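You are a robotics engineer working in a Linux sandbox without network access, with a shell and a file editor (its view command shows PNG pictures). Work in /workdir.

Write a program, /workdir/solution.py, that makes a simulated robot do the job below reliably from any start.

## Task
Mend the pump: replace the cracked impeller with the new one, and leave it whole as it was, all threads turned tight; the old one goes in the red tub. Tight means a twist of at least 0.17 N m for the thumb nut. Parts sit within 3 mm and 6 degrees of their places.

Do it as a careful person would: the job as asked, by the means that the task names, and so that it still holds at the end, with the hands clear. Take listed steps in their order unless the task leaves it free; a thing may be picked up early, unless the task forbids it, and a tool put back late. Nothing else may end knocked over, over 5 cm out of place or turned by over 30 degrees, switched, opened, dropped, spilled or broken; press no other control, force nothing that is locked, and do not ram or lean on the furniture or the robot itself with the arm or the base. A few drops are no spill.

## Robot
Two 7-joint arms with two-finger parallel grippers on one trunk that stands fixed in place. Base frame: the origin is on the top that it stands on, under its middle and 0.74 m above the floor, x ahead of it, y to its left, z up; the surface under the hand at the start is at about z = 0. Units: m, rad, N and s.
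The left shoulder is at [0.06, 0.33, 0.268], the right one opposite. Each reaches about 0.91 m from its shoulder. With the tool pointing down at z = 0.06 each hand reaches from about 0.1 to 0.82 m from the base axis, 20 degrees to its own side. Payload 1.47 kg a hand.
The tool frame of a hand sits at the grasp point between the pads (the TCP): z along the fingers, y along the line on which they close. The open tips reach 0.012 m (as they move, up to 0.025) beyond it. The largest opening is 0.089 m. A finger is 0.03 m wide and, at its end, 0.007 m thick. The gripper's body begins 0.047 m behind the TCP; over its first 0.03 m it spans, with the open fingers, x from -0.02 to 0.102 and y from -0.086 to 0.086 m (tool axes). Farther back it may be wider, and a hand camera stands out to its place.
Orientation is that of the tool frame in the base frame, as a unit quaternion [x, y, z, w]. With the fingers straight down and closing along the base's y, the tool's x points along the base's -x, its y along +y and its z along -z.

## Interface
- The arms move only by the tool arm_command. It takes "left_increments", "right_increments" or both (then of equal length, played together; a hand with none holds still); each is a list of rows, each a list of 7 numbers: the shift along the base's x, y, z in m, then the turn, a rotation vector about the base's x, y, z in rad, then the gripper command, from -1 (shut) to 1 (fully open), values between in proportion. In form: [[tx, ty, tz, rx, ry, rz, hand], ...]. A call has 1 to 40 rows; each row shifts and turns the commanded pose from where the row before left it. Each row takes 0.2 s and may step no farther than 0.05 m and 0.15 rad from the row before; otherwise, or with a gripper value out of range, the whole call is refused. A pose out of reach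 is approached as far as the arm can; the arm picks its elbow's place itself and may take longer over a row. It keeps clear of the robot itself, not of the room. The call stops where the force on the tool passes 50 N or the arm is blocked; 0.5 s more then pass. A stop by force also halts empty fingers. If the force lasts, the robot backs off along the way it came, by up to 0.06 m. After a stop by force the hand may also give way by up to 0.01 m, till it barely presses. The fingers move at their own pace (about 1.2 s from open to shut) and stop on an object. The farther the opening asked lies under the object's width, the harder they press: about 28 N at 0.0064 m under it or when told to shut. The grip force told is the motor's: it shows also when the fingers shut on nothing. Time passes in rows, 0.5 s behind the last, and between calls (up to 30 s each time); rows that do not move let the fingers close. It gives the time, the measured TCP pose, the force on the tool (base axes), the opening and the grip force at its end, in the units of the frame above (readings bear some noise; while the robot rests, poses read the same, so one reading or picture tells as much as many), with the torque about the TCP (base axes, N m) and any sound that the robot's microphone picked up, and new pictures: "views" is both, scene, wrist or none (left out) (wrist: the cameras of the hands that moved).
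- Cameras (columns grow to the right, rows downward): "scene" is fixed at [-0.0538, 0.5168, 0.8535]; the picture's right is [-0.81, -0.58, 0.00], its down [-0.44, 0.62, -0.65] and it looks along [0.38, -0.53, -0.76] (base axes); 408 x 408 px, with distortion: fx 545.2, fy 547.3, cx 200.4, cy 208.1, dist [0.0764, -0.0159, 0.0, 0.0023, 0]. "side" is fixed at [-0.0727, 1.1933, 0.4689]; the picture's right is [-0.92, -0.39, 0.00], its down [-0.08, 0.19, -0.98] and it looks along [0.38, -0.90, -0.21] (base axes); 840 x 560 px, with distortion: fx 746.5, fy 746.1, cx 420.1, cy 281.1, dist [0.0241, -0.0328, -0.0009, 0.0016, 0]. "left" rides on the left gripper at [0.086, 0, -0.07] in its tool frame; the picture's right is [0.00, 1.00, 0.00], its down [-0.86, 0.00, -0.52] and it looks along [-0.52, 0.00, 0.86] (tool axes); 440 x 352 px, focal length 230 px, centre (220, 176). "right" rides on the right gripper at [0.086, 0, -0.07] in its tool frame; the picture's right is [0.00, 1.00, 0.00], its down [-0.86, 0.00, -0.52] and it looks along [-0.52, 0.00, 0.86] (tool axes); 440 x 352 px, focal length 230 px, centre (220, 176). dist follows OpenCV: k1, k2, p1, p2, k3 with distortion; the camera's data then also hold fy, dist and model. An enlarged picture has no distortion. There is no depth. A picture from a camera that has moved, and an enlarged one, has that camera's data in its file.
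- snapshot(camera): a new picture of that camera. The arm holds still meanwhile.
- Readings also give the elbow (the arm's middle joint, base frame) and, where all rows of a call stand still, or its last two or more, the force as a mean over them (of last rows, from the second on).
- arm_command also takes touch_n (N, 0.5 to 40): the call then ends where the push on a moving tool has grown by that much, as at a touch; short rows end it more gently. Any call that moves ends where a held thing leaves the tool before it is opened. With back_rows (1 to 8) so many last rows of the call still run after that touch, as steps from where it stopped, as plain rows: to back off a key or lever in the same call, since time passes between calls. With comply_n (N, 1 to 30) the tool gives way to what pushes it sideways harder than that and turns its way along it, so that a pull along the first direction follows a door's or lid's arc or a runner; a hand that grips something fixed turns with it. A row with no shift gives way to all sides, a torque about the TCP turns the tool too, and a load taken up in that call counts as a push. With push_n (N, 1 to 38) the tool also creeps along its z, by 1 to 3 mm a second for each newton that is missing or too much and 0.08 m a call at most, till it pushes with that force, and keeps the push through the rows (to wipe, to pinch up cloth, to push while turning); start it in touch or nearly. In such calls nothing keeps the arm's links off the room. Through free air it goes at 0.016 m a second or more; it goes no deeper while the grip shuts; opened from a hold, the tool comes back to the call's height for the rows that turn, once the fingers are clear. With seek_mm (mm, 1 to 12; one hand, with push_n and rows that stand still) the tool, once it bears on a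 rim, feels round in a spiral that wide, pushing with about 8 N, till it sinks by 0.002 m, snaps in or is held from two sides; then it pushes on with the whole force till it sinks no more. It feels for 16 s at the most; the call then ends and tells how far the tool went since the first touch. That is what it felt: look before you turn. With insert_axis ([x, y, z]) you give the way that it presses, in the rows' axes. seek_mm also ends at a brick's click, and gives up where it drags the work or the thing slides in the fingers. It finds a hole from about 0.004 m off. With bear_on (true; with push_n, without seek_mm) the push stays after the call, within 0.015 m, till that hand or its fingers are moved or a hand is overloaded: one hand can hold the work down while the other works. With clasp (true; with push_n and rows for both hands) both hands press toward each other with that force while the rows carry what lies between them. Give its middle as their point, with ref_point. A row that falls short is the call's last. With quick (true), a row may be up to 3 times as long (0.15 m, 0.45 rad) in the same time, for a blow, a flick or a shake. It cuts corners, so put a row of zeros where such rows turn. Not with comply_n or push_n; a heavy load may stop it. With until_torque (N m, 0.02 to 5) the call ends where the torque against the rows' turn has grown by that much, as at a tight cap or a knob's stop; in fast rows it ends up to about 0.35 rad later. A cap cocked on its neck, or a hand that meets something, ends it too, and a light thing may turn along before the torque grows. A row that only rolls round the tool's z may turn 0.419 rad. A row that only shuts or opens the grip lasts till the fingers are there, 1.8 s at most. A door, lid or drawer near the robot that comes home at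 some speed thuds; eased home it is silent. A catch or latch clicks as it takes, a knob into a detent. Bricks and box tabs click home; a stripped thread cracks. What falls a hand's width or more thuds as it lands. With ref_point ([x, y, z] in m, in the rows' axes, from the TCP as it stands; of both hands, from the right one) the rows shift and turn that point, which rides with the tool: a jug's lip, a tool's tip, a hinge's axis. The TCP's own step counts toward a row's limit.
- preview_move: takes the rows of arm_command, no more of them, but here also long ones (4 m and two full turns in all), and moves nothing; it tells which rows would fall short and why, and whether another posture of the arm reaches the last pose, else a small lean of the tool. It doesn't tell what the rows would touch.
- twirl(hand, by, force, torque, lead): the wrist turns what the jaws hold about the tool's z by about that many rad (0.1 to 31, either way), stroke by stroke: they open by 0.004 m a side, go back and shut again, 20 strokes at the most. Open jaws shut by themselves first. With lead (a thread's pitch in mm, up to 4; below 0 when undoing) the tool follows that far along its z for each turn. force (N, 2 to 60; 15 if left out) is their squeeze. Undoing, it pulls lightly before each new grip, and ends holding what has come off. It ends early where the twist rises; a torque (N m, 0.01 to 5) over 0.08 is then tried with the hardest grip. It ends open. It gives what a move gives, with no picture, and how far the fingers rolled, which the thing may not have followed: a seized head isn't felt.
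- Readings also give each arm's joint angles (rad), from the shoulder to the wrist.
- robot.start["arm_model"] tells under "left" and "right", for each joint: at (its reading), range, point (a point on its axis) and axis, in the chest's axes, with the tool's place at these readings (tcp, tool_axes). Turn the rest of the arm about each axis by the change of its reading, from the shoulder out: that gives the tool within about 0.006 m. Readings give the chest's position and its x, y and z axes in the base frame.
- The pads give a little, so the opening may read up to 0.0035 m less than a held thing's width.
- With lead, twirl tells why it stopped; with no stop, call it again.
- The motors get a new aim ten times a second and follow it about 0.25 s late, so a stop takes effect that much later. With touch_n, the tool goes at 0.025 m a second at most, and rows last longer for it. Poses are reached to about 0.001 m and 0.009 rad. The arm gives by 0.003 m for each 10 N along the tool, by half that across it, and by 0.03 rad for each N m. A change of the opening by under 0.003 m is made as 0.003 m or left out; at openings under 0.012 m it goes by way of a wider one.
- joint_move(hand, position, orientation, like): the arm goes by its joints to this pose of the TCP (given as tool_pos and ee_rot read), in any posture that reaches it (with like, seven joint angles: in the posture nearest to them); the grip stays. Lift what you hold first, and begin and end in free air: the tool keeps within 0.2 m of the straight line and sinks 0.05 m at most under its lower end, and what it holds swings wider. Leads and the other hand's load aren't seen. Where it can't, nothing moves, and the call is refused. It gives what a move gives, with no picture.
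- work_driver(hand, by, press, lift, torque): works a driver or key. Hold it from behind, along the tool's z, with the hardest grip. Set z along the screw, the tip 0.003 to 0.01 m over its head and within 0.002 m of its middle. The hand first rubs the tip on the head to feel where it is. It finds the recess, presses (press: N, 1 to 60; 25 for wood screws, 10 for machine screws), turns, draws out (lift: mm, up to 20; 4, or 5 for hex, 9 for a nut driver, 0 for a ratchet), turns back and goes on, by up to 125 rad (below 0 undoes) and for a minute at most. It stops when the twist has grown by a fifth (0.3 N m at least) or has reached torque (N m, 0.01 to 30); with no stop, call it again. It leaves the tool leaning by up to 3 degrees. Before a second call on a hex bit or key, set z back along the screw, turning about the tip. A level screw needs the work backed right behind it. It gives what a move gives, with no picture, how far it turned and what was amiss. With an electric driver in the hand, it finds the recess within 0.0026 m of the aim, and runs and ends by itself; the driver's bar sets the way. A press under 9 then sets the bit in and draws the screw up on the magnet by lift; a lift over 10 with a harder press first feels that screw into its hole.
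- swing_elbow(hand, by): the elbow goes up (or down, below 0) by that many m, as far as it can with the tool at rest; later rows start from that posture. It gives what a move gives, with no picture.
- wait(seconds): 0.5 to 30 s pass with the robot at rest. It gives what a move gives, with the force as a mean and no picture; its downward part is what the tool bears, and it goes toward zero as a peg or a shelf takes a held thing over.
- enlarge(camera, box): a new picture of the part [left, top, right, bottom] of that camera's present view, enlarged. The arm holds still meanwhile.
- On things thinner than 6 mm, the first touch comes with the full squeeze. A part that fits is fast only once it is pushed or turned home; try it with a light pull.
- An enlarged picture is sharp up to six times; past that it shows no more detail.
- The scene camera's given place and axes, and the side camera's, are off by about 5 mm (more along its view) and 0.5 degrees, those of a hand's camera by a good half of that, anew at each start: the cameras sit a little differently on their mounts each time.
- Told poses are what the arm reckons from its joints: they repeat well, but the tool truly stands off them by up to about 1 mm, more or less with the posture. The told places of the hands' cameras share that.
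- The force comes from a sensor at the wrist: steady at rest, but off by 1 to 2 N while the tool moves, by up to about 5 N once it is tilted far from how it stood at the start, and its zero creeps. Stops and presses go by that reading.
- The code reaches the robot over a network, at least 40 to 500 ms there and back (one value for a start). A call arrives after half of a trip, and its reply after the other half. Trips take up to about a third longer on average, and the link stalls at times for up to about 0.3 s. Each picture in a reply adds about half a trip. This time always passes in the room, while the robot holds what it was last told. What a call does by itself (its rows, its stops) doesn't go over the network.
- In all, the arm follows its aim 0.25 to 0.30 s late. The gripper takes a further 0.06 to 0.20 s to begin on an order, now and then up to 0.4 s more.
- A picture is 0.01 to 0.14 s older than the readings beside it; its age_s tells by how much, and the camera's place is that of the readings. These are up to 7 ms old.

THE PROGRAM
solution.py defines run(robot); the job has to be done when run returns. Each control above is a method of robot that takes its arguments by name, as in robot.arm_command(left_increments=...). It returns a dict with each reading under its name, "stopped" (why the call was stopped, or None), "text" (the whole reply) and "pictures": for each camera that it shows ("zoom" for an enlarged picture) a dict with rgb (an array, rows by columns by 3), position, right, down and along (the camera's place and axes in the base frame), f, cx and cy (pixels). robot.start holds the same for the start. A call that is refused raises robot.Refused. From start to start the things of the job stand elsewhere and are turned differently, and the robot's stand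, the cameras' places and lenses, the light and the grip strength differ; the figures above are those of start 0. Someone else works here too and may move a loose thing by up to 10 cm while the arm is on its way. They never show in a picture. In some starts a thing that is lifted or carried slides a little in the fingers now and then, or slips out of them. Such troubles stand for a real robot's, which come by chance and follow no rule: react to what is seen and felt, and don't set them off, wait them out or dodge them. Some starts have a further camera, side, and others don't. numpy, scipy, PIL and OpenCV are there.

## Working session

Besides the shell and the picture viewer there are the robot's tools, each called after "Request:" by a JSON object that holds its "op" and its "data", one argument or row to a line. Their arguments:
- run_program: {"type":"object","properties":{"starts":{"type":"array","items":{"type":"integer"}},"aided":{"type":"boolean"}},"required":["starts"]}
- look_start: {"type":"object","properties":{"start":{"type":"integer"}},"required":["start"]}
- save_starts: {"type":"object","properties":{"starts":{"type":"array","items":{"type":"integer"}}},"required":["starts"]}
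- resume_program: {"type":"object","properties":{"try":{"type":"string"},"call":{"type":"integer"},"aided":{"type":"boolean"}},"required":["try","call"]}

Start 0 reads:
clock: 0.0
left_tool_pos: [0.3481, 0.3051, 0.3869]
left_ee_rot: [0.0, 1.0, -0.001, 0.001]
left_force: [0.0, 0.0, 0.0]
left_wrist_torque: [0.01, 0.0, 0.0]
left_opening: 0.0888
left_gripper_force: 0.0
left_joint angles: [1.115, -0.827, -0.576, 2.1, -0.421, 1.763, -2.525]
left_elbow: [0.0039, 0.5099, 0.4991]
right_tool_pos: [0.3906, -0.0279, 0.3266]
right_ee_rot: [0.001, 1.0, 0.0, 0.0]
right_force: [0.0, 0.0, 0.0]
right_wrist_torque: [0.0, 0.0, 0.0]
right_opening: 0.0888
right_gripper_force: 0.0
right_joint angles: [0.782, -0.108, -0.038, 1.878, -0.003, 1.372, -2.396]
right_elbow: [0.0761, -0.317, 0.5649]
chest position: [-0.0001, -0.0002, 0.2681]
chest axes: [[1.0, 0.0, 0.0], [0.0, 1.0, 0.0], [0.0, 0.0, 1.0]]
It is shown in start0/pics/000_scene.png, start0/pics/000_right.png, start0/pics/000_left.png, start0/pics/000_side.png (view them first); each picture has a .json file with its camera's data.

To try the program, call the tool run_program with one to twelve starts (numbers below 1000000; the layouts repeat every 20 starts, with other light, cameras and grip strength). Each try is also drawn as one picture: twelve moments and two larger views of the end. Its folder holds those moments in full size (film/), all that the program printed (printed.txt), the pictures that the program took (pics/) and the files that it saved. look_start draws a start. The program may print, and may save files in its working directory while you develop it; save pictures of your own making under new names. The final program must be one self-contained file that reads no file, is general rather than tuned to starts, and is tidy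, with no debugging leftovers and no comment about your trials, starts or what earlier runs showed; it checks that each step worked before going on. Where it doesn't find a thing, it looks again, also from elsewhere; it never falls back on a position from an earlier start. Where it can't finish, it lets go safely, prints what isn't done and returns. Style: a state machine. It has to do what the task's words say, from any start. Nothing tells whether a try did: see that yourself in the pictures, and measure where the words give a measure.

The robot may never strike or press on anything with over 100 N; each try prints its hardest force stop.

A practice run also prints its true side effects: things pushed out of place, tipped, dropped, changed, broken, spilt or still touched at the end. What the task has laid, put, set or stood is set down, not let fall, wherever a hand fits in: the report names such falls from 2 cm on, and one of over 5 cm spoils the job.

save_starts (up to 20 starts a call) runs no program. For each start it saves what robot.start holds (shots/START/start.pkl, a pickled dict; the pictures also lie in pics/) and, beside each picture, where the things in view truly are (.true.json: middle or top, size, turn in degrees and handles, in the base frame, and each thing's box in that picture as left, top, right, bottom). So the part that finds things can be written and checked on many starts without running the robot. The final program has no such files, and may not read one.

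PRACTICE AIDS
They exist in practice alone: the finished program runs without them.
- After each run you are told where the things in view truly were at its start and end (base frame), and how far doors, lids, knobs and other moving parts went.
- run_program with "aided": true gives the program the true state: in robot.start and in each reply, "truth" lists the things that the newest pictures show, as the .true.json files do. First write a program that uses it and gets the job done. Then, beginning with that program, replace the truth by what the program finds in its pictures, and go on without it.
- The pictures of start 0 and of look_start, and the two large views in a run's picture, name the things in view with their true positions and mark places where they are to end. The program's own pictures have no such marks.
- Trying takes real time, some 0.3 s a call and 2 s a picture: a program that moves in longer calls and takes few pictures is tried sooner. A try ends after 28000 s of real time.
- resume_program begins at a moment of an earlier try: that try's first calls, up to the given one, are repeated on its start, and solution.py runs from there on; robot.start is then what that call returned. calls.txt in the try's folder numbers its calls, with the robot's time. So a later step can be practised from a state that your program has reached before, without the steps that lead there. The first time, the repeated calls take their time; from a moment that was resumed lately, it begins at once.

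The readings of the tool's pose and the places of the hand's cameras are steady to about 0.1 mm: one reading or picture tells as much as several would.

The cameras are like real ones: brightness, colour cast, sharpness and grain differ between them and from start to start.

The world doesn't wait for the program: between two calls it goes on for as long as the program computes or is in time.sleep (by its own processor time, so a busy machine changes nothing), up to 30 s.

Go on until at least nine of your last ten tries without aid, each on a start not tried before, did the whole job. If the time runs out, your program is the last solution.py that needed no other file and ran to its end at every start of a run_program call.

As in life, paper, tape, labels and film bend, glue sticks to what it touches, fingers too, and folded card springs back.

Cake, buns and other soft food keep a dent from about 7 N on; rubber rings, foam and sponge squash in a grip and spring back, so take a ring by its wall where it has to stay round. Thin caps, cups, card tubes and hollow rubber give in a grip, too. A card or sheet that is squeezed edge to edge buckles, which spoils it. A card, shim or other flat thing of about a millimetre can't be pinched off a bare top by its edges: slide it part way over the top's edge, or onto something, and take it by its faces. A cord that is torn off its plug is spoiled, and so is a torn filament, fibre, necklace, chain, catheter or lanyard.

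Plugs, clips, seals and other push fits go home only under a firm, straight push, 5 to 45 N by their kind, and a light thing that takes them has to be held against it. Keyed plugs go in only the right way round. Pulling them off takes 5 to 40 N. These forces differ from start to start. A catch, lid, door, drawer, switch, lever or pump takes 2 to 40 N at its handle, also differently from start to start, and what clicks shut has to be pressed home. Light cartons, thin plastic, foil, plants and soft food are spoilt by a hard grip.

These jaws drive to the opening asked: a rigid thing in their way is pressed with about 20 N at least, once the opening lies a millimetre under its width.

```bash
cd /workdir; ls -laR . | head -60; for f in start0/pics/*.json; do echo $f; cat $f; echo; done; nproc; free -g; python3 -V
```

```text
.:
total 16
drwxr-xr-x  4 agent agent 4096 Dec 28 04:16 .
drwxr-xr-x 22 root  root  4096 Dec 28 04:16 ..
drwxr-xr-x  2 agent agent 4096 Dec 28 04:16 pics
drwxr-xr-x  3 agent agent 4096 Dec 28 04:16 start0

./pics:
total 8
drwxr-xr-x 2 agent agent 4096 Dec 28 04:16 .
drwxr-xr-x 4 agent agent 4096 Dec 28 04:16 ..

./start0:
total 12
drwxr-xr-x 3 agent agent 4096 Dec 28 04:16 .
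drwxr-xr-x 4 agent agent 4096 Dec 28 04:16 ..
drwxr-xr-x 2 agent agent 4096 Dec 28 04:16 pics

./start0/pics:
total 1212
drwxr-xr-x 2 agent agent   4096 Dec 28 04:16 .
drwxr-xr-x 3 agent agent   4096 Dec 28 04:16 ..
-rw-r--r-- 1 agent agent    197 Jan  1  1970 000_left.json
-rw-r--r-- 1 agent agent 247658 Jan  1  1970 000_left.png
-rw-r--r-- 1 agent agent    197 Jan  1  1970 000_right.json
-rw-r--r-- 1 agent agent 220599 Jan  1  1970 000_right.png
-rw-r--r-- 1 agent agent    273 Jan  1  1970 000_scene.json
-rw-r--r-- 1 agent agent 237329 Jan  1  1970 000_scene.png
-rw-r--r-- 1 agent agent    278 Jan  1  1970 000_side.json
-rw-r--r-- 1 agent agent 507556 Jan  1  1970 000_side.png
start0/pics/000_left.json
{"position": [0.2616, 0.3048, 0.4578], "right": [-0.0012, 1.0, -0.0025], "down": [0.8558, 0.0024, 0.5173], "along": [0.5174, -0.0015, -0.8558], "f": 230.0, "cx": 220.0, "cy": 176.0, "age_s": 0.081}
start0/pics/000_right.json
{"position": [0.3039, -0.0266, 0.3962], "right": [0.0007, 1.0, -0.0009], "down": [0.8563, -0.0001, 0.5165], "along": [0.5165, -0.0012, -0.8563], "f": 230.0, "cx": 220.0, "cy": 176.0, "age_s": 0.07}
start0/pics/000_scene.json
{"position": [-0.0538, 0.5168, 0.8535], "right": [-0.8139, -0.581, 0.0], "down": [-0.442, 0.6192, -0.6491], "along": [0.3771, -0.5283, -0.7607], "f": 545.2, "cx": 200.4, "cy": 208.1, "fy": 547.3, "dist": [0.0764, -0.0159, 0.0, 0.0023, 0], "model": "radial", "age_s": 0.082}
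start0/pics/000_side.json
{"position": [-0.0727, 1.1933, 0.4689], "right": [-0.9221, -0.387, 0.0], "down": [-0.0812, 0.1935, -0.9777], "along": [0.3784, -0.9016, -0.2098], "f": 746.5, "cx": 420.1, "cy": 281.1, "fy": 746.1, "dist": [0.0241, -0.0328, -0.0009, 0.0016, 0], "model": "radial", "age_s": 0.098}
2
               total        used        free      shared  buff/cache   available
Mem:               3           0           3           0           0           3
Swap:              0           0           0
Python 3.13.15
```

View /workdir/start0/pics/000_scene.png

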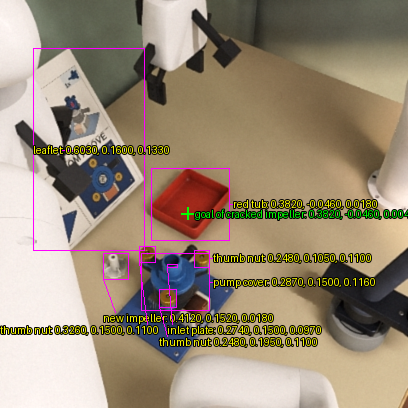

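View /workdir/start0/pics/000_right.png

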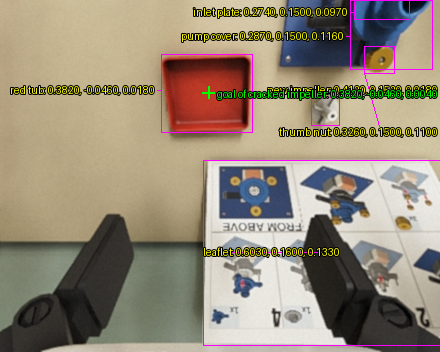

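View /workdir/start0/pics/000_left.png

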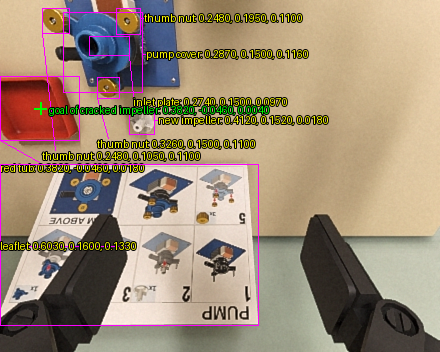

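View /workdir/start0/pics/000_side.png

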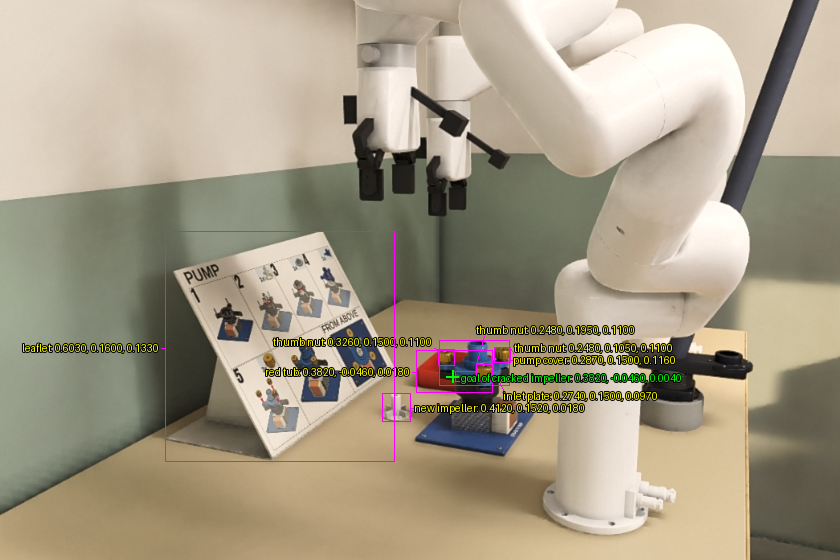

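Request:
{"op": "save_starts", "data": {
  "starts": [0,1,2,3,4,5,6,7,8,9,10,11,12,13,14,15,16,17,18,19]
}}

```text
shots/0: start.pkl, pics/000_scene.true.json, pics/000_right.true.json, pics/000_left.true.json, pics/000_side.true.json
shots/1: start.pkl, pics/000_scene.true.json, pics/000_right.true.json, pics/000_left.true.json, pics/000_side.true.json
shots/2: start.pkl, pics/000_scene.true.json, pics/000_right.true.json, pics/000_left.true.json, pics/000_side.true.json
shots/3: start.pkl, pics/000_scene.true.json, pics/000_right.true.json, pics/000_left.true.json, pics/000_side.true.json
shots/4: start.pkl, pics/000_scene.true.json, pics/000_right.true.json, pics/000_left.true.json, pics/000_side.true.json
shots/5: start.pkl, pics/000_scene.true.json, pics/000_right.true.json, pics/000_left.true.json, pics/000_side.true.json
shots/6: start.pkl, pics/000_scene.true.json, pics/000_right.true.json, pics/000_left.true.json, pics/000_side.true.json
shots/7: start.pkl, pics/000_scene.true.json, pics/000_right.true.json, pics/000_left.true.json, pics/000_side.true.json
shots/8: start.pkl, pics/000_scene.true.json, pics/000_right.true.json, pics/000_left.true.json, pics/000_side.true.json
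shots/9: start.pkl, pics/000_scene.true.json, pics/000_right.true.json, pics/000_left.true.json, pics/000_side.true.json
shots/10: start.pkl, pics/000_scene.true.json, pics/000_right.true.json, pics/000_left.true.json, pics/000_side.true.json
shots/11: start.pkl, pics/000_scene.true.json, pics/000_right.true.json, pics/000_left.true.json, pics/000_side.true.json
shots/12: start.pkl, pics/000_scene.true.json, pics/000_right.true.json, pics/000_left.true.json, pics/000_side.true.json
shots/13: start.pkl, pics/000_scene.true.json, pics/000_right.true.json, pics/000_left.true.json, pics/000_side.true.json
shots/14: start.pkl, pics/000_scene.true.json, pics/000_right.true.json, pics/000_left.true.json, pics/000_side.true.json
shots/15: start.pkl, pics/000_scene.true.json, pics/000_right.true.json, pics/000_left.true.json, pics/000_side.true.json
shots/16: start.pkl, pics/000_scene.true.json, pics/000_right.true.json, pics/000_left.true.json, pics/000_side.true.json
shots/17: start.pkl, pics/000_scene.true.json, pics/000_right.true.json, pics/000_left.true.json, pics/000_side.true.json
shots/18: start.pkl, pics/000_scene.true.json, pics/000_right.true.json, pics/000_left.true.json, pics/000_side.true.json
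shots/19: start.pkl, pics/000_scene.true.json, pics/000_right.true.json, pics/000_left.true.json, pics/000_side.true.json
```

```bash
cd /workdir; ls -R shots/0; for f in shots/0/pics/*.true.json; do echo $f; cat $f; echo; done; python3 -c "
import pickle
d=pickle.load(open('shots/0/start.pkl','rb'))
for k,v in d.items():
    if k=='pictures':
        for c,p in v.items(): print(c,{a:(b if a!='rgb' else b.shape) for a,b in p.items()})
    else: print(k,repr(v))
"; pip list 2>/dev/null
```

```text
shots/0:
pics
start.pkl

shots/0/pics:
000_left.json
000_left.png
000_left.true.json
000_right.json
000_right.png
000_right.true.json
000_scene.json
000_scene.png
000_scene.true.json
000_side.json
000_side.png
000_side.true.json
shots/0/pics/000_left.true.json
{"time_s": 0.0, "things": [{"name": "new impeller", "centre": [0.412, 0.152, 0.018], "size": [0.046, 0.046, 0.036], "yaw": -110.0, "tilt": 0, "foot_top_z": [0.0, 0.036], "box": [129, 111, 154, 134]}, {"name": "inlet plate", "centre": [0.274, 0.15, 0.097], "size": [0.068, 0.068, 0.025], "yaw": -90.0, "tilt": 0, "foot_top_z": [0.084, 0.109], "box": [89, 36, 129, 55]}, {"name": "pump cover", "centre": [0.287, 0.15, 0.116], "size": [0.112, 0.1, 0.046], "yaw": -90.0, "tilt": 0, "foot_top_z": [0.093, 0.139], "box": [63, 12, 142, 92]}, {"name": "thumb nut", "centre": [0.326, 0.15, 0.11], "size": [0.025, 0.025, 0.018], "yaw": -90.0, "tilt": 0, "foot_top_z": [0.101, 0.119], "box": [97, 77, 119, 98]}, {"name": "thumb nut", "centre": [0.248, 0.195, 0.11], "size": [0.025, 0.025, 0.018], "yaw": -90.0, "tilt": 0, "foot_top_z": [0.101, 0.119], "box": [116, 8, 140, 34]}, {"name": "thumb nut", "centre": [0.248, 0.105, 0.11], "size": [0.025, 0.025, 0.018], "yaw": -90.0, "tilt": 0, "foot_top_z": [0.101, 0.119], "box": [42, 8, 69, 33]}, {"name":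 "red tub", "top": [0.382, -0.046, 0.004], "size": [0.124, 0.104], "yaw": 92.0}, {"name": "red tub", "centre": [0.382, -0.046, 0.018], "size": [0.13, 0.11, 0.035], "yaw": 92.0, "tilt": 0, "foot_top_z": [0.0, 0.035], "box": [0, 76, 79, 140]}, {"name": "leaflet", "centre": [0.603, 0.16, 0.133], "size": [0.42, 0.193, 0.265], "yaw": -90.0, "tilt": 0, "foot_top_z": [0.0, 0.265], "box": [0, 164, 258, 325]}]}
shots/0/pics/000_right.true.json
{"time_s": 0.0, "things": [{"name": "new impeller", "centre": [0.412, 0.152, 0.018], "size": [0.046, 0.046, 0.036], "yaw": -110.0, "tilt": 0, "foot_top_z": [0.0, 0.036], "box": [311, 97, 339, 125]}, {"name": "inlet plate", "centre": [0.274, 0.15, 0.097], "size": [0.068, 0.068, 0.025], "yaw": -90.0, "tilt": 0, "foot_top_z": [0.084, 0.109], "box": [354, 0, 409, 19]}, {"name": "pump cover", "centre": [0.287, 0.15, 0.116], "size": [0.112, 0.1, 0.046], "yaw": -90.0, "tilt": 0, "foot_top_z": [0.093, 0.139], "box": [350, 0, 432, 69]}, {"name": "thumb nut", "centre": [0.326, 0.15, 0.11], "size": [0.025, 0.025, 0.018], "yaw": -90.0, "tilt": 0, "foot_top_z": [0.101, 0.119], "box": [364, 46, 394, 73]}, {"name": "thumb nut", "centre": [0.248, 0.195, 0.11], "size": [0.025, 0.025, 0.018], "yaw": -90.0, "tilt": 0, "foot_top_z": [0.101, 0.119]}, {"name": "thumb nut", "centre": [0.248, 0.105, 0.11], "size": [0.025, 0.025, 0.018], "yaw": -90.0, "tilt": 0, "foot_top_z": [0.101, 0.119]}, {"name": "red tub", "top": [0.382, -0.046, 0.004], "size": [0.124, 0.104], "yaw": 92.0}, {"name": "red tub", "centre": [0.382, -0.046, 0.018], "size": [0.13, 0.11, 0.035], "yaw": 92.0, "tilt": 0, "foot_top_z": [0.0, 0.035], "box": [161, 54, 252, 132]}, {"name": "leaflet", "centre": [0.603, 0.16, 0.133], "size": [0.42, 0.193, 0.265], "yaw": -90.0, "tilt": 0, "foot_top_z": [0.0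, 0.265], "box": [203, 160, 440, 345]}]}
shots/0/pics/000_scene.true.json
{"time_s": 0.0, "things": [{"name": "new impeller", "centre": [0.412, 0.152, 0.018], "size": [0.046, 0.046, 0.036], "yaw": -110.0, "tilt": 0, "foot_top_z": [0.0, 0.036], "box": [103, 253, 128, 279]}, {"name": "inlet plate", "centre": [0.274, 0.15, 0.097], "size": [0.068, 0.068, 0.025], "yaw": -90.0, "tilt": 0, "foot_top_z": [0.084, 0.109], "box": [167, 264, 177, 267]}, {"name": "pump cover", "centre": [0.287, 0.15, 0.116], "size": [0.112, 0.1, 0.046], "yaw": -90.0, "tilt": 0, "foot_top_z": [0.093, 0.139], "box": [141, 253, 209, 310]}, {"name": "thumb nut", "centre": [0.326, 0.15, 0.11], "size": [0.025, 0.025, 0.018], "yaw": -90.0, "tilt": 0, "foot_top_z": [0.101, 0.119], "box": [139, 246, 155, 262]}, {"name": "thumb nut", "centre": [0.248, 0.195, 0.11], "size": [0.025, 0.025, 0.018], "yaw": -90.0, "tilt": 0, "foot_top_z": [0.101, 0.119], "box": [159, 289, 176, 307]}, {"name": "thumb nut", "centre": [0.248, 0.105, 0.11], "size": [0.025, 0.025, 0.018], "yaw": -90.0, "tilt": 0, "foot_top_z": [0.101, 0.119], "box": [194, 250, 209, 267]}, {"name": "red tub", "top": [0.382, -0.046, 0.004], "size": [0.124, 0.104], "yaw": 92.0}, {"name": "red tub", "centre": [0.382, -0.046, 0.018], "size": [0.13, 0.11, 0.035], "yaw": 92.0, "tilt": 0, "foot_top_z": [0.0, 0.035], "box": [151, 168, 229, 240]}, {"name": "leaflet", "centre": [0.603, 0.16, 0.133], "size": [0.42, 0.193, 0.265], "yaw": -90.0, "tilt": 0, "foot_top_z": [0.0, 0.265], "box": [33, 48, 144, 250]}]}
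shots/0/pics/000_side.true.json
{"time_s": 0.0, "things": [{"name": "new impeller", "centre": [0.412, 0.152, 0.018], "size": [0.046, 0.046, 0.036], "yaw": -110.0, "tilt": 0, "foot_top_z": [0.0, 0.036], "box": [382, 393, 410, 421]}, {"name": "inlet plate", "centre": [0.274, 0.15, 0.097], "size": [0.068, 0.068, 0.025], "yaw": -90.0, "tilt": 0, "foot_top_z": [0.084, 0.109], "box": [455, 371, 499, 381]}, {"name": "pump cover", "centre": [0.287, 0.15, 0.116], "size": [0.112, 0.1, 0.046], "yaw": -90.0, "tilt": 0, "foot_top_z": [0.093, 0.139], "box": [439, 340, 509, 385]}, {"name": "thumb nut", "centre": [0.326, 0.15, 0.11], "size": [0.025, 0.025, 0.018], "yaw": -90.0, "tilt": 0, "foot_top_z": [0.101, 0.119], "box": [438, 349, 454, 365]}, {"name": "thumb nut", "centre": [0.248, 0.195, 0.11], "size": [0.025, 0.025, 0.018], "yaw": -90.0, "tilt": 0, "foot_top_z": [0.101, 0.119], "box": [476, 364, 493, 380]}, {"name": "thumb nut", "centre": [0.248, 0.105, 0.11], "size": [0.025, 0.025, 0.018], "yaw": -90.0, "tilt": 0, "foot_top_z": [0.101, 0.119], "box": [494, 347, 510, 362]}, {"name": "red tub", "top": [0.382, -0.046, 0.004], "size": [0.124, 0.104], "yaw": 92.0}, {"name": "red tub", "centre": [0.382, -0.046, 0.018], "size": [0.13, 0.11, 0.035], "yaw": 92.0, "tilt": 0, "foot_top_z": [0.0, 0.035], "box": [416, 350, 492, 392]}, {"name": "leaflet", "centre": [0.603, 0.16, 0.133], "size": [0.42, 0.193, 0.265], "yaw": -90.0, "tilt": 0, "foot_top_z": [0.0, 0.265], "box": [165, 231, 394, 461]}]}
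stopped None
text 'clock: 0.0\nleft_tool_pos: [0.3481, 0.3051, 0.3869]\nleft_ee_rot: [0.0, 1.0, -0.001, 0.001]\nleft_force: [0.0, 0.0, 0.0]\nleft_wrist_torque: [0.01, 0.0, 0.0]\nleft_opening: 0.0888\nleft_gripper_force: 0.0\nleft_joint angles: [1.115, -0.827, -0.576, 2.1, -0.421, 1.763, -2.525]\nleft_elbow: [0.0039, 0.5099, 0.4991]\nright_tool_pos: [0.3906, -0.0279, 0.3266]\nright_ee_rot: [0.001, 1.0, 0.0, 0.0]\nright_force: [0.0, 0.0, 0.0]\nright_wrist_torque: [0.0, 0.0, 0.0]\nright_opening: 0.0888\nright_gripper_force: 0.0\nright_joint angles: [0.782, -0.108, -0.038, 1.878, -0.003, 1.372, -2.396]\nright_elbow: [0.0761, -0.317, 0.5649]\nchest position: [-0.0001, -0.0002, 0.2681]\nchest axes: [[1.0, 0.0, 0.0], [0.0, 1.0, 0.0], [0.0, 0.0, 1.0]]'
clock 0.0
left_tool_pos [0.3481, 0.3051, 0.3869]
left_ee_rot [0.0, 1.0, -0.001, 0.001]
left_force [0.0, 0.0, 0.0]
left_wrist_torque [0.01, 0.0, 0.0]
left_opening 0.0888
left_gripper_force 0.0
left_joint angles [1.115, -0.827, -0.576, 2.1, -0.421, 1.763, -2.525]
left_elbow [0.0039, 0.5099, 0.4991]
right_tool_pos [0.3906, -0.0279, 0.3266]
right_ee_rot [0.001, 1.0, 0.0, 0.0]
right_force [0.0, 0.0, 0.0]
right_wrist_torque [0.0, 0.0, 0.0]
right_opening 0.0888
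right_gripper_force 0.0
right_joint angles [0.782, -0.108, -0.038, 1.878, -0.003, 1.372, -2.396]
right_elbow [0.0761, -0.317, 0.5649]
chest position [-0.0001, -0.0002, 0.2681]
chest axes [[1.0, 0.0, 0.0], [0.0, 1.0, 0.0], [0.0, 0.0, 1.0]]
scene {'position': array([-0.0538,  0.5168,  0.8535]), 'right': array([-0.8139, -0.581 ,  0.    ]), 'down': array([-0.442 ,  0.6192, -0.6491]), 'along': array([ 0.3771, -0.5283, -0.7607]), 'f': 545.2, 'cx': 200.4, 'cy': 208.1, 'fy': 547.3, 'dist': array([ 0.0764, -0.0159,  0.    ,  0.0023,  0.    ]), 'model': 'radial', 'age_s': 0.082, 'rgb': (408, 408, 3)}
right {'position': array([ 0.3039, -0.0266,  0.3962]), 'right': array([ 7.e-04,  1.e+00, -9.e-04]), 'down': array([ 8.563e-01, -1.000e-04,  5.165e-01]), 'along': array([ 0.5165, -0.0012, -0.8563]), 'f': 230.0, 'cx': 220.0, 'cy': 176.0, 'age_s': 0.07, 'rgb': (352, 440, 3)}
left {'position': array([0.2616, 0.3048, 0.4578]), 'right': array([-0.0012,  1.    , -0.0025]), 'down': array([0.8558, 0.0024, 0.5173]), 'along': array([ 0.5174, -0.0015, -0.8558]), 'f': 230.0, 'cx': 220.0, 'cy': 176.0, 'age_s': 0.081, 'rgb': (352, 440, 3)}
side {'position': array([-0.0727,  1.1933,  0.4689]), 'right': array([-0.9221, -0.387 ,  0.    ]), 'down': array([-0.0812,  0.1935, -0.9777]), 'along': array([ 0.3784, -0.9016, -0.2098]), 'f': 746.5, 'cx': 420.1, 'cy': 281.1, 'fy': 746.1, 'dist': array([ 0.0241, -0.0328, -0.0009,  0.0016,  0.    ]), 'model': 'radial', 'age_s': 0.098, 'rgb': (560, 840, 3)}
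arm_model {'left': {'at': [1.11579, -0.82781, -0.57648, 2.09946, -0.42115, 1.76226, -2.52584], 'range': [[-3.05433, 3.05433], [-2.02458, 2.05949], [-3.05433, 3.05433], [-0.05236, 3.15905], [-3.05433, 3.05433], [-1.65806, 3.10669], [-3.05433, 3.05433]], 'point': [[0.06, 0.33, 0.0], [0.06, 0.33, 0.0], [-0.0348, 0.5238, 0.1982], [0.004, 0.5097, 0.2306], [0.2856, 0.3493, 0.3658], [0.2856, 0.3493, 0.3658], [0.3478, 0.3053, 0.269]], 'axis': [[0.0, 0.0, -1.0], [0.8983, 0.4395, 0.0], [0.3237, -0.6616, -0.6764], [0.591, 0.6997, -0.4015], [-0.8013, 0.5667, -0.192], [0.5775, 0.8164, -0.0003], [-0.0013, 0.0013, 1.0]], 'slides': [False, False, False, False, False, False, False], 'tcp': [0.348, 0.3051, 0.1192], 'tool_axes': [[-1.0, -0.0001, -0.0013], [-0.0001, 1.0, -0.0013], [0.0013, -0.0013, -1.0]]}, 'right': {'at': [0.78121, -0.10804, -0.03857, 1.8771, -0.00401, 1.372, -2.39599], 'range': [[-3.05433, 3.05433], [-2.02458, 2.05949], [-3.05433, 3.05433], [-0.05236, 3.15905], [-3.05433, 3.05433], [-1.65806, 3.10669], [-3.05433, 3.05433]], 'point': [[0.06, -0.33, 0.0], [0.06, -0.33, 0.0], [0.0376, -0.3522, 0.2913], [0.076, -0.3169, 0.297], [0.3346, -0.0795, 0.3054], [0.3346, -0.0795, 0.3054], [0.3905, -0.028, 0.2084]], 'axis': [[0.0, 0.0, 1.0], [-0.7042, 0.71, 0.0], [-0.0765, -0.0759, 0.9942], [-0.6765, 0.7364, 0.0041], [0.7214, 0.6638, -0.1972], [-0.6771, 0.7359, 0.0002], [0.0001, 0.0004, -1.0]], 'slides': [False, False, False, False, False, False, False], 'tcp': [0.3905, -0.0279, 0.0586], 'tool_axes': [[-1.0, 0.0018, -0.0001], [0.0018, 1.0, 0.0004], [0.0001, 0.0004, -1.0]]}}
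```

```bash
cd /workdir; cat > /tmp/sum.py <<'E'
import pickle,json,glob,numpy as np
from PIL import Image
for s in range(20):
    d=pickle.load(open(f'shots/{s}/start.pkl','rb'))
    th={}
    for f in glob.glob(f'shots/{s}/pics/*.true.json'):
        for t in json.load(open(f))['things']:
            if 'centre' in t: th[(t['name'],tuple(t['centre']))]=t
    print('---',s,list(d['pictures']),d['left_tool_pos'],d['right_tool_pos'],d['chest position'], d['left_ee_rot'])
    print(d['pictures']['scene']['position'],d['pictures']['scene']['f'], d['pictures']['left']['f'],d['pictures']['left']['rgb'].shape)
    for k,t in sorted(th.items()): print('  ',t['name'],t['centre'],t['size'],t['yaw'],t['foot_top_z'])
for cam in ['scene','left','right']:
    ims=[Image.fromarray(pickle.load(open(f'shots/{s}/start.pkl','rb'))['pictures'][cam]['rgb']) for s in range(20)]
    w,h=ims[0].size
    M=Image.new('RGB',(w*5,h*4))
    for i,im in enumerate(ims): M.paste(im,((i%5)*w,(i//5)*h))
    M.save(f'/tmp/m_{cam}.png')
E
python3 /tmp/sum.py
```

```text
--- 0 ['scene', 'right', 'left', 'side'] [0.3481, 0.3051, 0.3869] [0.3906, -0.0279, 0.3266] [-0.0001, -0.0002, 0.2681] [0.0, 1.0, -0.001, 0.001]
[-0.0538  0.5168  0.8535] 545.2 230.0 (352, 440, 3)
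   inlet plate [0.274, 0.15, 0.097] [0.068, 0.068, 0.025] -90.0 [0.084, 0.109]
   leaflet [0.603, 0.16, 0.133] [0.42, 0.193, 0.265] -90.0 [0.0, 0.265]
   new impeller [0.412, 0.152, 0.018] [0.046, 0.046, 0.036] -110.0 [0.0, 0.036]
   pump cover [0.287, 0.15, 0.116] [0.112, 0.1, 0.046] -90.0 [0.093, 0.139]
   red tub [0.382, -0.046, 0.018] [0.13, 0.11, 0.035] 92.0 [0.0, 0.035]
   thumb nut [0.248, 0.105, 0.11] [0.025, 0.025, 0.018] -90.0 [0.101, 0.119]
   thumb nut [0.248, 0.195, 0.11] [0.025, 0.025, 0.018] -90.0 [0.101, 0.119]
   thumb nut [0.326, 0.15, 0.11] [0.025, 0.025, 0.018] -90.0 [0.101, 0.119]
--- 1 ['scene', 'right', 'left', 'side'] [0.3312, 0.4471, 0.3903] [0.39, 0.031, 0.3379] [-0.0, -0.0001, 0.2681] [0.001, 1.0, 0.0, -0.001]
[-0.0917 -0.3066  0.8218] 415.1 230.0 (352, 440, 3)
   inlet plate [0.224, 0.2, 0.097] [0.068, 0.068, 0.025] -90.0 [0.084, 0.109]
   leaflet [0.497, 0.212, 0.133] [0.42, 0.193, 0.265] -96.0 [0.0, 0.265]
   new impeller [0.327, 0.104, 0.018] [0.046, 0.046, 0.036] -119.0 [0.0, 0.036]
   pump cover [0.237, 0.2, 0.116] [0.112, 0.1, 0.046] -90.0 [0.093, 0.139]
   red tub [0.194, -0.056, 0.018] [0.13, 0.11, 0.035] -170.0 [0.0, 0.035]
   thumb nut [0.198, 0.155, 0.11] [0.025, 0.025, 0.018] -90.0 [0.101, 0.119]
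   thumb nut [0.198, 0.245, 0.11] [0.025, 0.025, 0.018] -90.0 [0.101, 0.119]
   thumb nut [0.276, 0.2, 0.11] [0.025, 0.025, 0.018] -90.0 [0.101, 0.119]
--- 2 ['scene', 'right', 'left', 'side'] [0.3512, 0.1731, 0.3868] [0.3651, -0.1412, 0.3368] [-0.0002, 0.0, 0.2679] [0.0, 1.0, -0.001, 0.001]
[-0.2047 -0.4736  0.8804] 539.7 230.0 (352, 440, 3)
   cracked impeller [0.274, 0.1, 0.088] [0.046, 0.046, 0.036] -90.0 [0.07, 0.106]
   inlet plate [0.274, 0.1, 0.097] [0.068, 0.068, 0.025] -90.0 [0.084, 0.109]
   leaflet [0.595, 0.183, 0.133] [0.42, 0.193, 0.265] -96.0 [0.0, 0.265]
   new impeller [0.17, -0.065, 0.018] [0.046, 0.046, 0.036] 0.0 [0.0, 0.036]
   pump cover [0.287, 0.1, 0.116] [0.112, 0.1, 0.046] -90.0 [0.093, 0.139]
   red tub [0.415, -0.242, 0.018] [0.13, 0.11, 0.035] -77.0 [0.0, 0.035]
   thumb nut [0.248, 0.055, 0.11] [0.025, 0.025, 0.018] -90.0 [0.101, 0.119]
   thumb nut [0.248, 0.145, 0.11] [0.025, 0.025, 0.018] -90.0 [0.101, 0.119]
   thumb nut [0.326, 0.1, 0.11] [0.025, 0.025, 0.018] -90.0 [0.101, 0.119]
--- 3 ['scene', 'right', 'left', 'side'] [0.3854, 0.0693, 0.3656] [0.3661, -0.2834, 0.3447] [-0.0, 0.0001, 0.268] [0.0, 1.0, 0.0, 0.0]
[-0.3057  0.3279  0.6825] 545.2 230.0 (352, 440, 3)
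   cracked impeller [0.274, 0.05, 0.088] [0.046, 0.046, 0.036] -90.0 [0.07, 0.106]
   inlet plate [0.274, 0.05, 0.097] [0.068, 0.068, 0.025] -90.0 [0.084, 0.109]
   leaflet [0.533, 0.062, 0.133] [0.42, 0.193, 0.265] -75.0 [0.0, 0.265]
   new impeller [0.241, -0.086, 0.018] [0.046, 0.046, 0.036] -134.0 [0.0, 0.036]
   pump cover [0.287, 0.05, 0.116] [0.112, 0.1, 0.046] -90.0 [0.093, 0.139]
   red tub [0.334, -0.331, 0.018] [0.13, 0.11, 0.035] -92.0 [0.0, 0.035]
   thumb nut [0.248, 0.005, 0.11] [0.025, 0.025, 0.018] -90.0 [0.101, 0.119]
   thumb nut [0.248, 0.095, 0.11] [0.025, 0.025, 0.018] -90.0 [0.101, 0.119]
   thumb nut [0.326, 0.05, 0.11] [0.025, 0.025, 0.018] -90.0 [0.101, 0.119]
--- 4 ['scene', 'right', 'left', 'side'] [0.3542, 0.1672, 0.3527] [0.3652, -0.1416, 0.3629] [-0.0001, -0.0, 0.268] [-0.001, 1.0, 0.0, 0.0]
[-0.5583  0.4965  0.989 ] 545.2 230.0 (352, 440, 3)
   inlet plate [0.174, 0.05, 0.097] [0.068, 0.068, 0.025] -90.0 [0.084, 0.109]
   leaflet [0.462, 0.122, 0.133] [0.42, 0.193, 0.265] -80.0 [0.0, 0.265]
   new impeller [0.285, -0.082, 0.018] [0.046, 0.046, 0.036] -108.0 [0.0, 0.036]
   pump cover [0.187, 0.05, 0.116] [0.112, 0.1, 0.046] -90.0 [0.093, 0.139]
   red tub [0.159, -0.164, 0.018] [0.13, 0.11, 0.035] -98.0 [0.0, 0.035]
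   thumb nut [0.148, 0.005, 0.11] [0.025, 0.025, 0.018] -90.0 [0.101, 0.119]
   thumb nut [0.148, 0.095, 0.11] [0.025, 0.025, 0.018] -90.0 [0.101, 0.119]
   thumb nut [0.226, 0.05, 0.11] [0.025, 0.025, 0.018] -90.0 [0.101, 0.119]
--- 5 ['scene', 'right', 'left', 'side'] [0.4255, 0.4794, 0.3492] [0.3193, 0.0247, 0.3871] [0.0001, -0.0, 0.268] [0.001, 1.0, 0.001, 0.0]
[-0.0365 -0.2158  0.8746] 428.6 230.0 (352, 440, 3)
   inlet plate [0.324, 0.2, 0.097] [0.068, 0.068, 0.025] -90.0 [0.084, 0.109]
   leaflet [0.588, 0.199, 0.133] [0.42, 0.193, 0.265] -89.0 [0.0, 0.265]
   new impeller [0.409, 0.093, 0.018] [0.046, 0.046, 0.036] -85.0 [0.0, 0.036]
   pump cover [0.337, 0.2, 0.116] [0.112, 0.1, 0.046] -90.0 [0.093, 0.139]
   red tub [0.169, 0.034, 0.018] [0.13, 0.11, 0.035] 23.0 [0.0, 0.035]
   thumb nut [0.298, 0.155, 0.11] [0.025, 0.025, 0.018] -90.0 [0.101, 0.119]
   thumb nut [0.298, 0.245, 0.11] [0.025, 0.025, 0.018] -90.0 [0.101, 0.119]
   thumb nut [0.376, 0.2, 0.11] [0.025, 0.025, 0.018] -90.0 [0.101, 0.119]
--- 6 ['scene', 'right', 'left', 'side'] [0.3498, 0.1763, 0.3265] [0.381, -0.091, 0.3654] [0.0, -0.0, 0.268] [0.0, 1.0, 0.0, 0.0]
[ 0.1365 -0.7606  0.6689] 545.2 230.0 (352, 440, 3)
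   cracked impeller [0.274, 0.05, 0.088] [0.046, 0.046, 0.036] -90.0 [0.07, 0.106]
   inlet plate [0.274, 0.05, 0.097] [0.068, 0.068, 0.025] -90.0 [0.084, 0.109]
   leaflet [0.586, -0.055, 0.133] [0.42, 0.193, 0.265] -81.0 [0.0, 0.265]
   new impeller [0.102, 0.071, 0.018] [0.046, 0.046, 0.036] -144.0 [0.0, 0.036]
   pump cover [0.287, 0.05, 0.116] [0.112, 0.1, 0.046] -90.0 [0.093, 0.139]
   red tub [0.297, -0.133, 0.018] [0.13, 0.11, 0.035] -152.0 [0.0, 0.035]
   thumb nut [0.248, 0.005, 0.11] [0.025, 0.025, 0.018] -90.0 [0.101, 0.119]
   thumb nut [0.248, 0.095, 0.11] [0.025, 0.025, 0.018] -90.0 [0.101, 0.119]
   thumb nut [0.326, 0.05, 0.11] [0.025, 0.025, 0.018] -90.0 [0.101, 0.119]
--- 7 ['scene', 'right', 'left', 'side'] [0.2971, 0.2558, 0.4121] [0.4936, -0.0261, 0.3416] [-0.0, 0.0001, 0.2679] [0.001, 1.0, 0.001, 0.001]
[-0.2797  0.4028  0.7524] 458.3 230.0 (352, 440, 3)
   cracked impeller [0.274, 0.15, 0.088] [0.046, 0.046, 0.036] -90.0 [0.07, 0.106]
   inlet plate [0.274, 0.15, 0.097] [0.068, 0.068, 0.025] -90.0 [0.084, 0.109]
   leaflet [0.556, 0.05, 0.133] [0.42, 0.193, 0.265] -78.0 [0.0, 0.265]
   new impeller [0.159, 0.051, 0.018] [0.046, 0.046, 0.036] 48.0 [0.0, 0.036]
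   pump cover [0.287, 0.15, 0.116] [0.112, 0.1, 0.046] -90.0 [0.093, 0.139]
   red tub [0.307, -0.221, 0.018] [0.13, 0.11, 0.035] -74.0 [0.0, 0.035]
   thumb nut [0.248, 0.105, 0.11] [0.025, 0.025, 0.018] -90.0 [0.101, 0.119]
   thumb nut [0.248, 0.195, 0.11] [0.025, 0.025, 0.018] -90.0 [0.101, 0.119]
   thumb nut [0.326, 0.15, 0.11] [0.025, 0.025, 0.018] -90.0 [0.101, 0.119]
--- 8 ['scene', 'right', 'left', 'side'] [0.419, 0.4379, 0.3322] [0.3193, 0.0269, 0.3674] [0.0, 0.0, 0.2681] [-0.001, 1.0, -0.001, 0.0]
[-0.1748 -0.2979  0.7566] 442.7 230.0 (352, 440, 3)
   cracked impeller [0.274, 0.15, 0.088] [0.046, 0.046, 0.036] -90.0 [0.07, 0.106]
   inlet plate [0.274, 0.15, 0.097] [0.068, 0.068, 0.025] -90.0 [0.084, 0.109]
   leaflet [0.565, 0.091, 0.133] [0.42, 0.193, 0.265] -88.0 [0.0, 0.265]
   new impeller [0.407, 0.16, 0.018] [0.046, 0.046, 0.036] 168.0 [0.0, 0.036]
   pump cover [0.287, 0.15, 0.116] [0.112, 0.1, 0.046] -90.0 [0.093, 0.139]
   red tub [0.291, -0.026, 0.018] [0.13, 0.11, 0.035] -11.0 [0.0, 0.035]
   thumb nut [0.248, 0.105, 0.11] [0.025, 0.025, 0.018] -90.0 [0.101, 0.119]
   thumb nut [0.248, 0.195, 0.11] [0.025, 0.025, 0.018] -90.0 [0.101, 0.119]
   thumb nut [0.326, 0.15, 0.11] [0.025, 0.025, 0.018] -90.0 [0.101, 0.119]
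--- 9 ['scene', 'right', 'left', 'side'] [0.373, 0.2736, 0.3417] [0.3849, -0.0729, 0.3305] [0.0, -0.0001, 0.268] [0.0, 1.0, 0.0, 0.0]
[-0.0823  0.5225  0.7615] 365.1 230.0 (352, 440, 3)
   cracked impeller [0.274, 0.15, 0.088] [0.046, 0.046, 0.036] -90.0 [0.07, 0.106]
   inlet plate [0.274, 0.15, 0.097] [0.068, 0.068, 0.025] -90.0 [0.084, 0.109]
   leaflet [0.517, 0.108, 0.133] [0.42, 0.193, 0.265] -80.0 [0.0, 0.265]
   new impeller [0.269, -0.056, 0.018] [0.046, 0.046, 0.036] -3.0 [0.0, 0.036]
   pump cover [0.287, 0.15, 0.116] [0.112, 0.1, 0.046] -90.0 [0.093, 0.139]
   red tub [0.206, -0.203, 0.018] [0.13, 0.11, 0.035] -125.0 [0.0, 0.035]
   thumb nut [0.248, 0.105, 0.11] [0.025, 0.025, 0.018] -90.0 [0.101, 0.119]
   thumb nut [0.248, 0.195, 0.11] [0.025, 0.025, 0.018] -90.0 [0.101, 0.119]
   thumb nut [0.326, 0.15, 0.11] [0.025, 0.025, 0.018] -90.0 [0.101, 0.119]
--- 10 ['scene', 'right', 'left', 'side'] [0.3576, 0.1594, 0.3306] [0.372, -0.1232, 0.3412] [0.0001, 0.0001, 0.268] [-0.001, 1.0, 0.0, 0.0]
[-0.206   0.3388  0.9027] 545.2 230.0 (352, 440, 3)
   inlet plate [0.224, 0.1, 0.097] [0.068, 0.068, 0.025] -90.0 [0.084, 0.109]
   leaflet [0.492, 0.127, 0.133] [0.42, 0.193, 0.265] -82.0 [0.0, 0.265]
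   new impeller [0.311, -0.038, 0.018] [0.046, 0.046, 0.036] -35.0 [0.0, 0.036]
   pump cover [0.237, 0.1, 0.116] [0.112, 0.1, 0.046] -90.0 [0.093, 0.139]
   red tub [0.316, -0.265, 0.018] [0.13, 0.11, 0.035] -120.0 [0.0, 0.035]
   thumb nut [0.198, 0.055, 0.11] [0.025, 0.025, 0.018] -90.0 [0.101, 0.119]
   thumb nut [0.198, 0.145, 0.11] [0.025, 0.025, 0.018] -90.0 [0.101, 0.119]
   thumb nut [0.276, 0.1, 0.11] [0.025, 0.025, 0.018] -90.0 [0.101, 0.119]
--- 11 ['scene', 'right', 'left', 'side'] [0.3526, 0.1702, 0.416] [0.3549, -0.1658, 0.3883] [0.0001, -0.0002, 0.2681] [0.0, 1.0, 0.0, 0.0]
[0.4757 0.8044 1.0035] 545.2 230.0 (352, 440, 3)
   cracked impeller [0.324, 0.05, 0.088] [0.046, 0.046, 0.036] -90.0 [0.07, 0.106]
   inlet plate [0.324, 0.05, 0.097] [0.068, 0.068, 0.025] -90.0 [0.084, 0.109]
   new impeller [0.437, 0.076, 0.018] [0.046, 0.046, 0.036] -179.0 [0.0, 0.036]
   pump cover [0.337, 0.05, 0.116] [0.112, 0.1, 0.046] -90.0 [0.093, 0.139]
   red tub [0.366, -0.183, 0.018] [0.13, 0.11, 0.035] -119.0 [0.0, 0.035]
   thumb nut [0.298, 0.005, 0.11] [0.025, 0.025, 0.018] -90.0 [0.101, 0.119]
   thumb nut [0.298, 0.095, 0.11] [0.025, 0.025, 0.018] -90.0 [0.101, 0.119]
   thumb nut [0.376, 0.05, 0.11] [0.025, 0.025, 0.018] -90.0 [0.101, 0.119]
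--- 12 ['scene', 'right', 'left', 'side'] [0.3578, 0.1576, 0.3678] [0.3805, -0.0909, 0.3927] [0.0001, -0.0001, 0.268] [0.002, 1.0, 0.002, 0.0]
[ 0.3043 -0.6686  0.7395] 472.9 230.0 (352, 440, 3)
   cracked impeller [0.324, 0.1, 0.088] [0.046, 0.046, 0.036] -90.0 [0.07, 0.106]
   inlet plate [0.324, 0.1, 0.097] [0.068, 0.068, 0.025] -90.0 [0.084, 0.109]
   leaflet [0.646, 0.128, 0.133] [0.42, 0.193, 0.265] -92.0 [0.0, 0.265]
   new impeller [0.405, -0.044, 0.018] [0.046, 0.046, 0.036] 48.0 [0.0, 0.036]
   pump cover [0.337, 0.1, 0.116] [0.112, 0.1, 0.046] -90.0 [0.093, 0.139]
   red tub [0.222, -0.154, 0.018] [0.13, 0.11, 0.035] -80.0 [0.0, 0.035]
   thumb nut [0.298, 0.055, 0.11] [0.025, 0.025, 0.018] -90.0 [0.101, 0.119]
   thumb nut [0.298, 0.145, 0.11] [0.025, 0.025, 0.018] -90.0 [0.101, 0.119]
   thumb nut [0.376, 0.1, 0.11] [0.025, 0.025, 0.018] -90.0 [0.101, 0.119]
--- 13 ['scene', 'right', 'left', 'side'] [0.4221, 0.4833, 0.3144] [0.4624, -0.0089, 0.3809] [0.0001, 0.0, 0.2681] [-0.001, 1.0, 0.0, 0.0]
[-0.2706 -0.171   0.9009] 413.0 230.0 (352, 440, 3)
   inlet plate [0.224, 0.2, 0.097] [0.068, 0.068, 0.025] -90.0 [0.084, 0.109]
   leaflet [0.518, 0.163, 0.133] [0.42, 0.193, 0.265] -103.0 [0.0, 0.265]
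   new impeller [0.163, 0.009, 0.018] [0.046, 0.046, 0.036] 167.0 [0.0, 0.036]
   pump cover [0.237, 0.2, 0.116] [0.112, 0.1, 0.046] -90.0 [0.093, 0.139]
   thumb nut [0.198, 0.155, 0.11] [0.025, 0.025, 0.018] -90.0 [0.101, 0.119]
   thumb nut [0.198, 0.245, 0.11] [0.025, 0.025, 0.018] -90.0 [0.101, 0.119]
   thumb nut [0.276, 0.2, 0.11] [0.025, 0.025, 0.018] -90.0 [0.101, 0.119]
--- 14 ['scene', 'right', 'left', 'side'] [0.2889, 0.2644, 0.4112] [0.3834, -0.0814, 0.3343] [-0.0, -0.0001, 0.268] [-0.001, 1.0, -0.001, 0.002]
[0.1009 0.7129 0.6436] 545.2 230.0 (352, 440, 3)
   cracked impeller [0.274, 0.15, 0.088] [0.046, 0.046, 0.036] -90.0 [0.07, 0.106]
   inlet plate [0.274, 0.15, 0.097] [0.068, 0.068, 0.025] -90.0 [0.084, 0.109]
   leaflet [0.54, 0.112, 0.133] [0.42, 0.193, 0.265] -91.0 [0.0, 0.265]
   new impeller [0.272, 0.015, 0.018] [0.046, 0.046, 0.036] -7.0 [0.0, 0.036]
   pump cover [0.287, 0.15, 0.116] [0.112, 0.1, 0.046] -90.0 [0.093, 0.139]
   red tub [0.315, -0.138, 0.018] [0.13, 0.11, 0.035] -136.0 [0.0, 0.035]
   thumb nut [0.248, 0.105, 0.11] [0.025, 0.025, 0.018] -90.0 [0.101, 0.119]
   thumb nut [0.248, 0.195, 0.11] [0.025, 0.025, 0.018] -90.0 [0.101, 0.119]
   thumb nut [0.326, 0.15, 0.11] [0.025, 0.025, 0.018] -90.0 [0.101, 0.119]
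--- 15 ['scene', 'right', 'left', 'side'] [0.3888, 0.3838, 0.3702] [0.3917, -0.0131, 0.4141] [0.0001, 0.0001, 0.2679] [-0.001, 1.0, 0.001, 0.001]
[-0.1583 -0.3121  0.8069] 440.6 230.0 (352, 440, 3)
   cracked impeller [0.274, 0.15, 0.088] [0.046, 0.046, 0.036] -90.0 [0.07, 0.106]
   inlet plate [0.274, 0.15, 0.097] [0.068, 0.068, 0.025] -90.0 [0.084, 0.109]
   leaflet [0.506, 0.116, 0.133] [0.42, 0.193, 0.265] -107.0 [0.0, 0.265]
   new impeller [0.301, -0.044, 0.018] [0.046, 0.046, 0.036] 90.0 [0.0, 0.036]
   pump cover [0.287, 0.15, 0.116] [0.112, 0.1, 0.046] -90.0 [0.093, 0.139]
   thumb nut [0.248, 0.105, 0.11] [0.025, 0.025, 0.018] -90.0 [0.101, 0.119]
   thumb nut [0.248, 0.195, 0.11] [0.025, 0.025, 0.018] -90.0 [0.101, 0.119]
   thumb nut [0.326, 0.15, 0.11] [0.025, 0.025, 0.018] -90.0 [0.101, 0.119]
--- 16 ['scene', 'right', 'left', 'side'] [0.3186, 0.2281, 0.4016] [0.3169, -0.0464, 0.3777] [0.0002, -0.0002, 0.2677] [-0.001, 1.0, 0.0, 0.0]
[0.4347 0.99   1.0309] 545.2 230.0 (352, 440, 3)
   cracked impeller [0.324, 0.2, 0.088] [0.046, 0.046, 0.036] -90.0 [0.07, 0.106]
   inlet plate [0.324, 0.2, 0.097] [0.068, 0.068, 0.025] -90.0 [0.084, 0.109]
   leaflet [0.537, 0.219, 0.133] [0.42, 0.193, 0.265] -100.0 [0.0, 0.265]
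   new impeller [0.174, -0.096, 0.018] [0.046, 0.046, 0.036] 51.0 [0.0, 0.036]
   pump cover [0.337, 0.2, 0.116] [0.112, 0.1, 0.046] -90.0 [0.093, 0.139]
   red tub [0.373, -0.175, 0.018] [0.13, 0.11, 0.035] -116.0 [0.0, 0.035]
   thumb nut [0.298, 0.155, 0.11] [0.025, 0.025, 0.018] -90.0 [0.101, 0.119]
   thumb nut [0.298, 0.245, 0.11] [0.025, 0.025, 0.018] -90.0 [0.101, 0.119]
   thumb nut [0.376, 0.2, 0.11] [0.025, 0.025, 0.018] -90.0 [0.101, 0.119]
--- 17 ['scene', 'right', 'left', 'side'] [0.4021, 0.229, 0.3258] [0.3723, -0.1222, 0.3501] [0.0, 0.0, 0.2681] [-0.001, 1.0, 0.001, 0.0]
[-0.1535  0.5184  0.7806] 376.3 230.0 (352, 440, 3)
   inlet plate [0.274, 0.1, 0.097] [0.068, 0.068, 0.025] -90.0 [0.084, 0.109]
   leaflet [0.589, 0.157, 0.133] [0.42, 0.193, 0.265] -86.0 [0.0, 0.265]
   new impeller [0.388, 0.027, 0.018] [0.046, 0.046, 0.036] -10.0 [0.0, 0.036]
   pump cover [0.287, 0.1, 0.116] [0.112, 0.1, 0.046] -90.0 [0.093, 0.139]
   red tub [0.282, -0.236, 0.018] [0.13, 0.11, 0.035] 175.0 [0.0, 0.035]
   thumb nut [0.248, 0.055, 0.11] [0.025, 0.025, 0.018] -90.0 [0.101, 0.119]
   thumb nut [0.248, 0.145, 0.11] [0.025, 0.025, 0.018] -90.0 [0.101, 0.119]
   thumb nut [0.326, 0.1, 0.11] [0.025, 0.025, 0.018] -90.0 [0.101, 0.119]
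--- 18 ['scene', 'right', 'left', 'side'] [0.3844, 0.2572, 0.3994] [0.3808, -0.0908, 0.3522] [0.0002, 0.0002, 0.2679] [0.0, 1.0, 0.0, 0.001]
[-0.1492  0.5264  0.7047] 406.0 230.0 (352, 440, 3)
   inlet plate [0.324, 0.1, 0.097] [0.068, 0.068, 0.025] -90.0 [0.084, 0.109]
   leaflet [0.581, 0.109, 0.133] [0.42, 0.193, 0.265] -90.0 [0.0, 0.265]
   new impeller [0.389, 0.234, 0.018] [0.046, 0.046, 0.036] -175.0 [0.0, 0.036]
   pump cover [0.337, 0.1, 0.116] [0.112, 0.1, 0.046] -90.0 [0.093, 0.139]
   red tub [0.331, -0.248, 0.018] [0.13, 0.11, 0.035] -107.0 [0.0, 0.035]
   thumb nut [0.298, 0.055, 0.11] [0.025, 0.025, 0.018] -90.0 [0.101, 0.119]
   thumb nut [0.298, 0.145, 0.11] [0.025, 0.025, 0.018] -90.0 [0.101, 0.119]
   thumb nut [0.376, 0.1, 0.11] [0.025, 0.025, 0.018] -90.0 [0.101, 0.119]
--- 19 ['scene', 'right', 'left', 'side'] [0.3506, 0.3023, 0.3861] [0.3839, -0.0778, 0.3537] [0.0001, 0.0001, 0.268] [0.0, 1.0, 0.0, 0.0]
[-0.2096  0.362   0.8079] 512.3 230.0 (352, 440, 3)
   cracked impeller [0.274, 0.15, 0.088] [0.046, 0.046, 0.036] -90.0 [0.07, 0.106]
   inlet plate [0.274, 0.15, 0.097] [0.068, 0.068, 0.025] -90.0 [0.084, 0.109]
   leaflet [0.576, 0.141, 0.133] [0.42, 0.193, 0.265] -78.0 [0.0, 0.265]
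   new impeller [0.377, 0.014, 0.018] [0.046, 0.046, 0.036] -127.0 [0.0, 0.036]
   pump cover [0.287, 0.15, 0.116] [0.112, 0.1, 0.046] -90.0 [0.093, 0.139]
   red tub [0.226, -0.19, 0.018] [0.13, 0.11, 0.035] -57.0 [0.0, 0.035]
   thumb nut [0.248, 0.105, 0.11] [0.025, 0.025, 0.018] -90.0 [0.101, 0.119]
   thumb nut [0.248, 0.195, 0.11] [0.025, 0.025, 0.018] -90.0 [0.101, 0.119]
   thumb nut [0.326, 0.15, 0.11] [0.025, 0.025, 0.018] -90.0 [0.101, 0.119]
```

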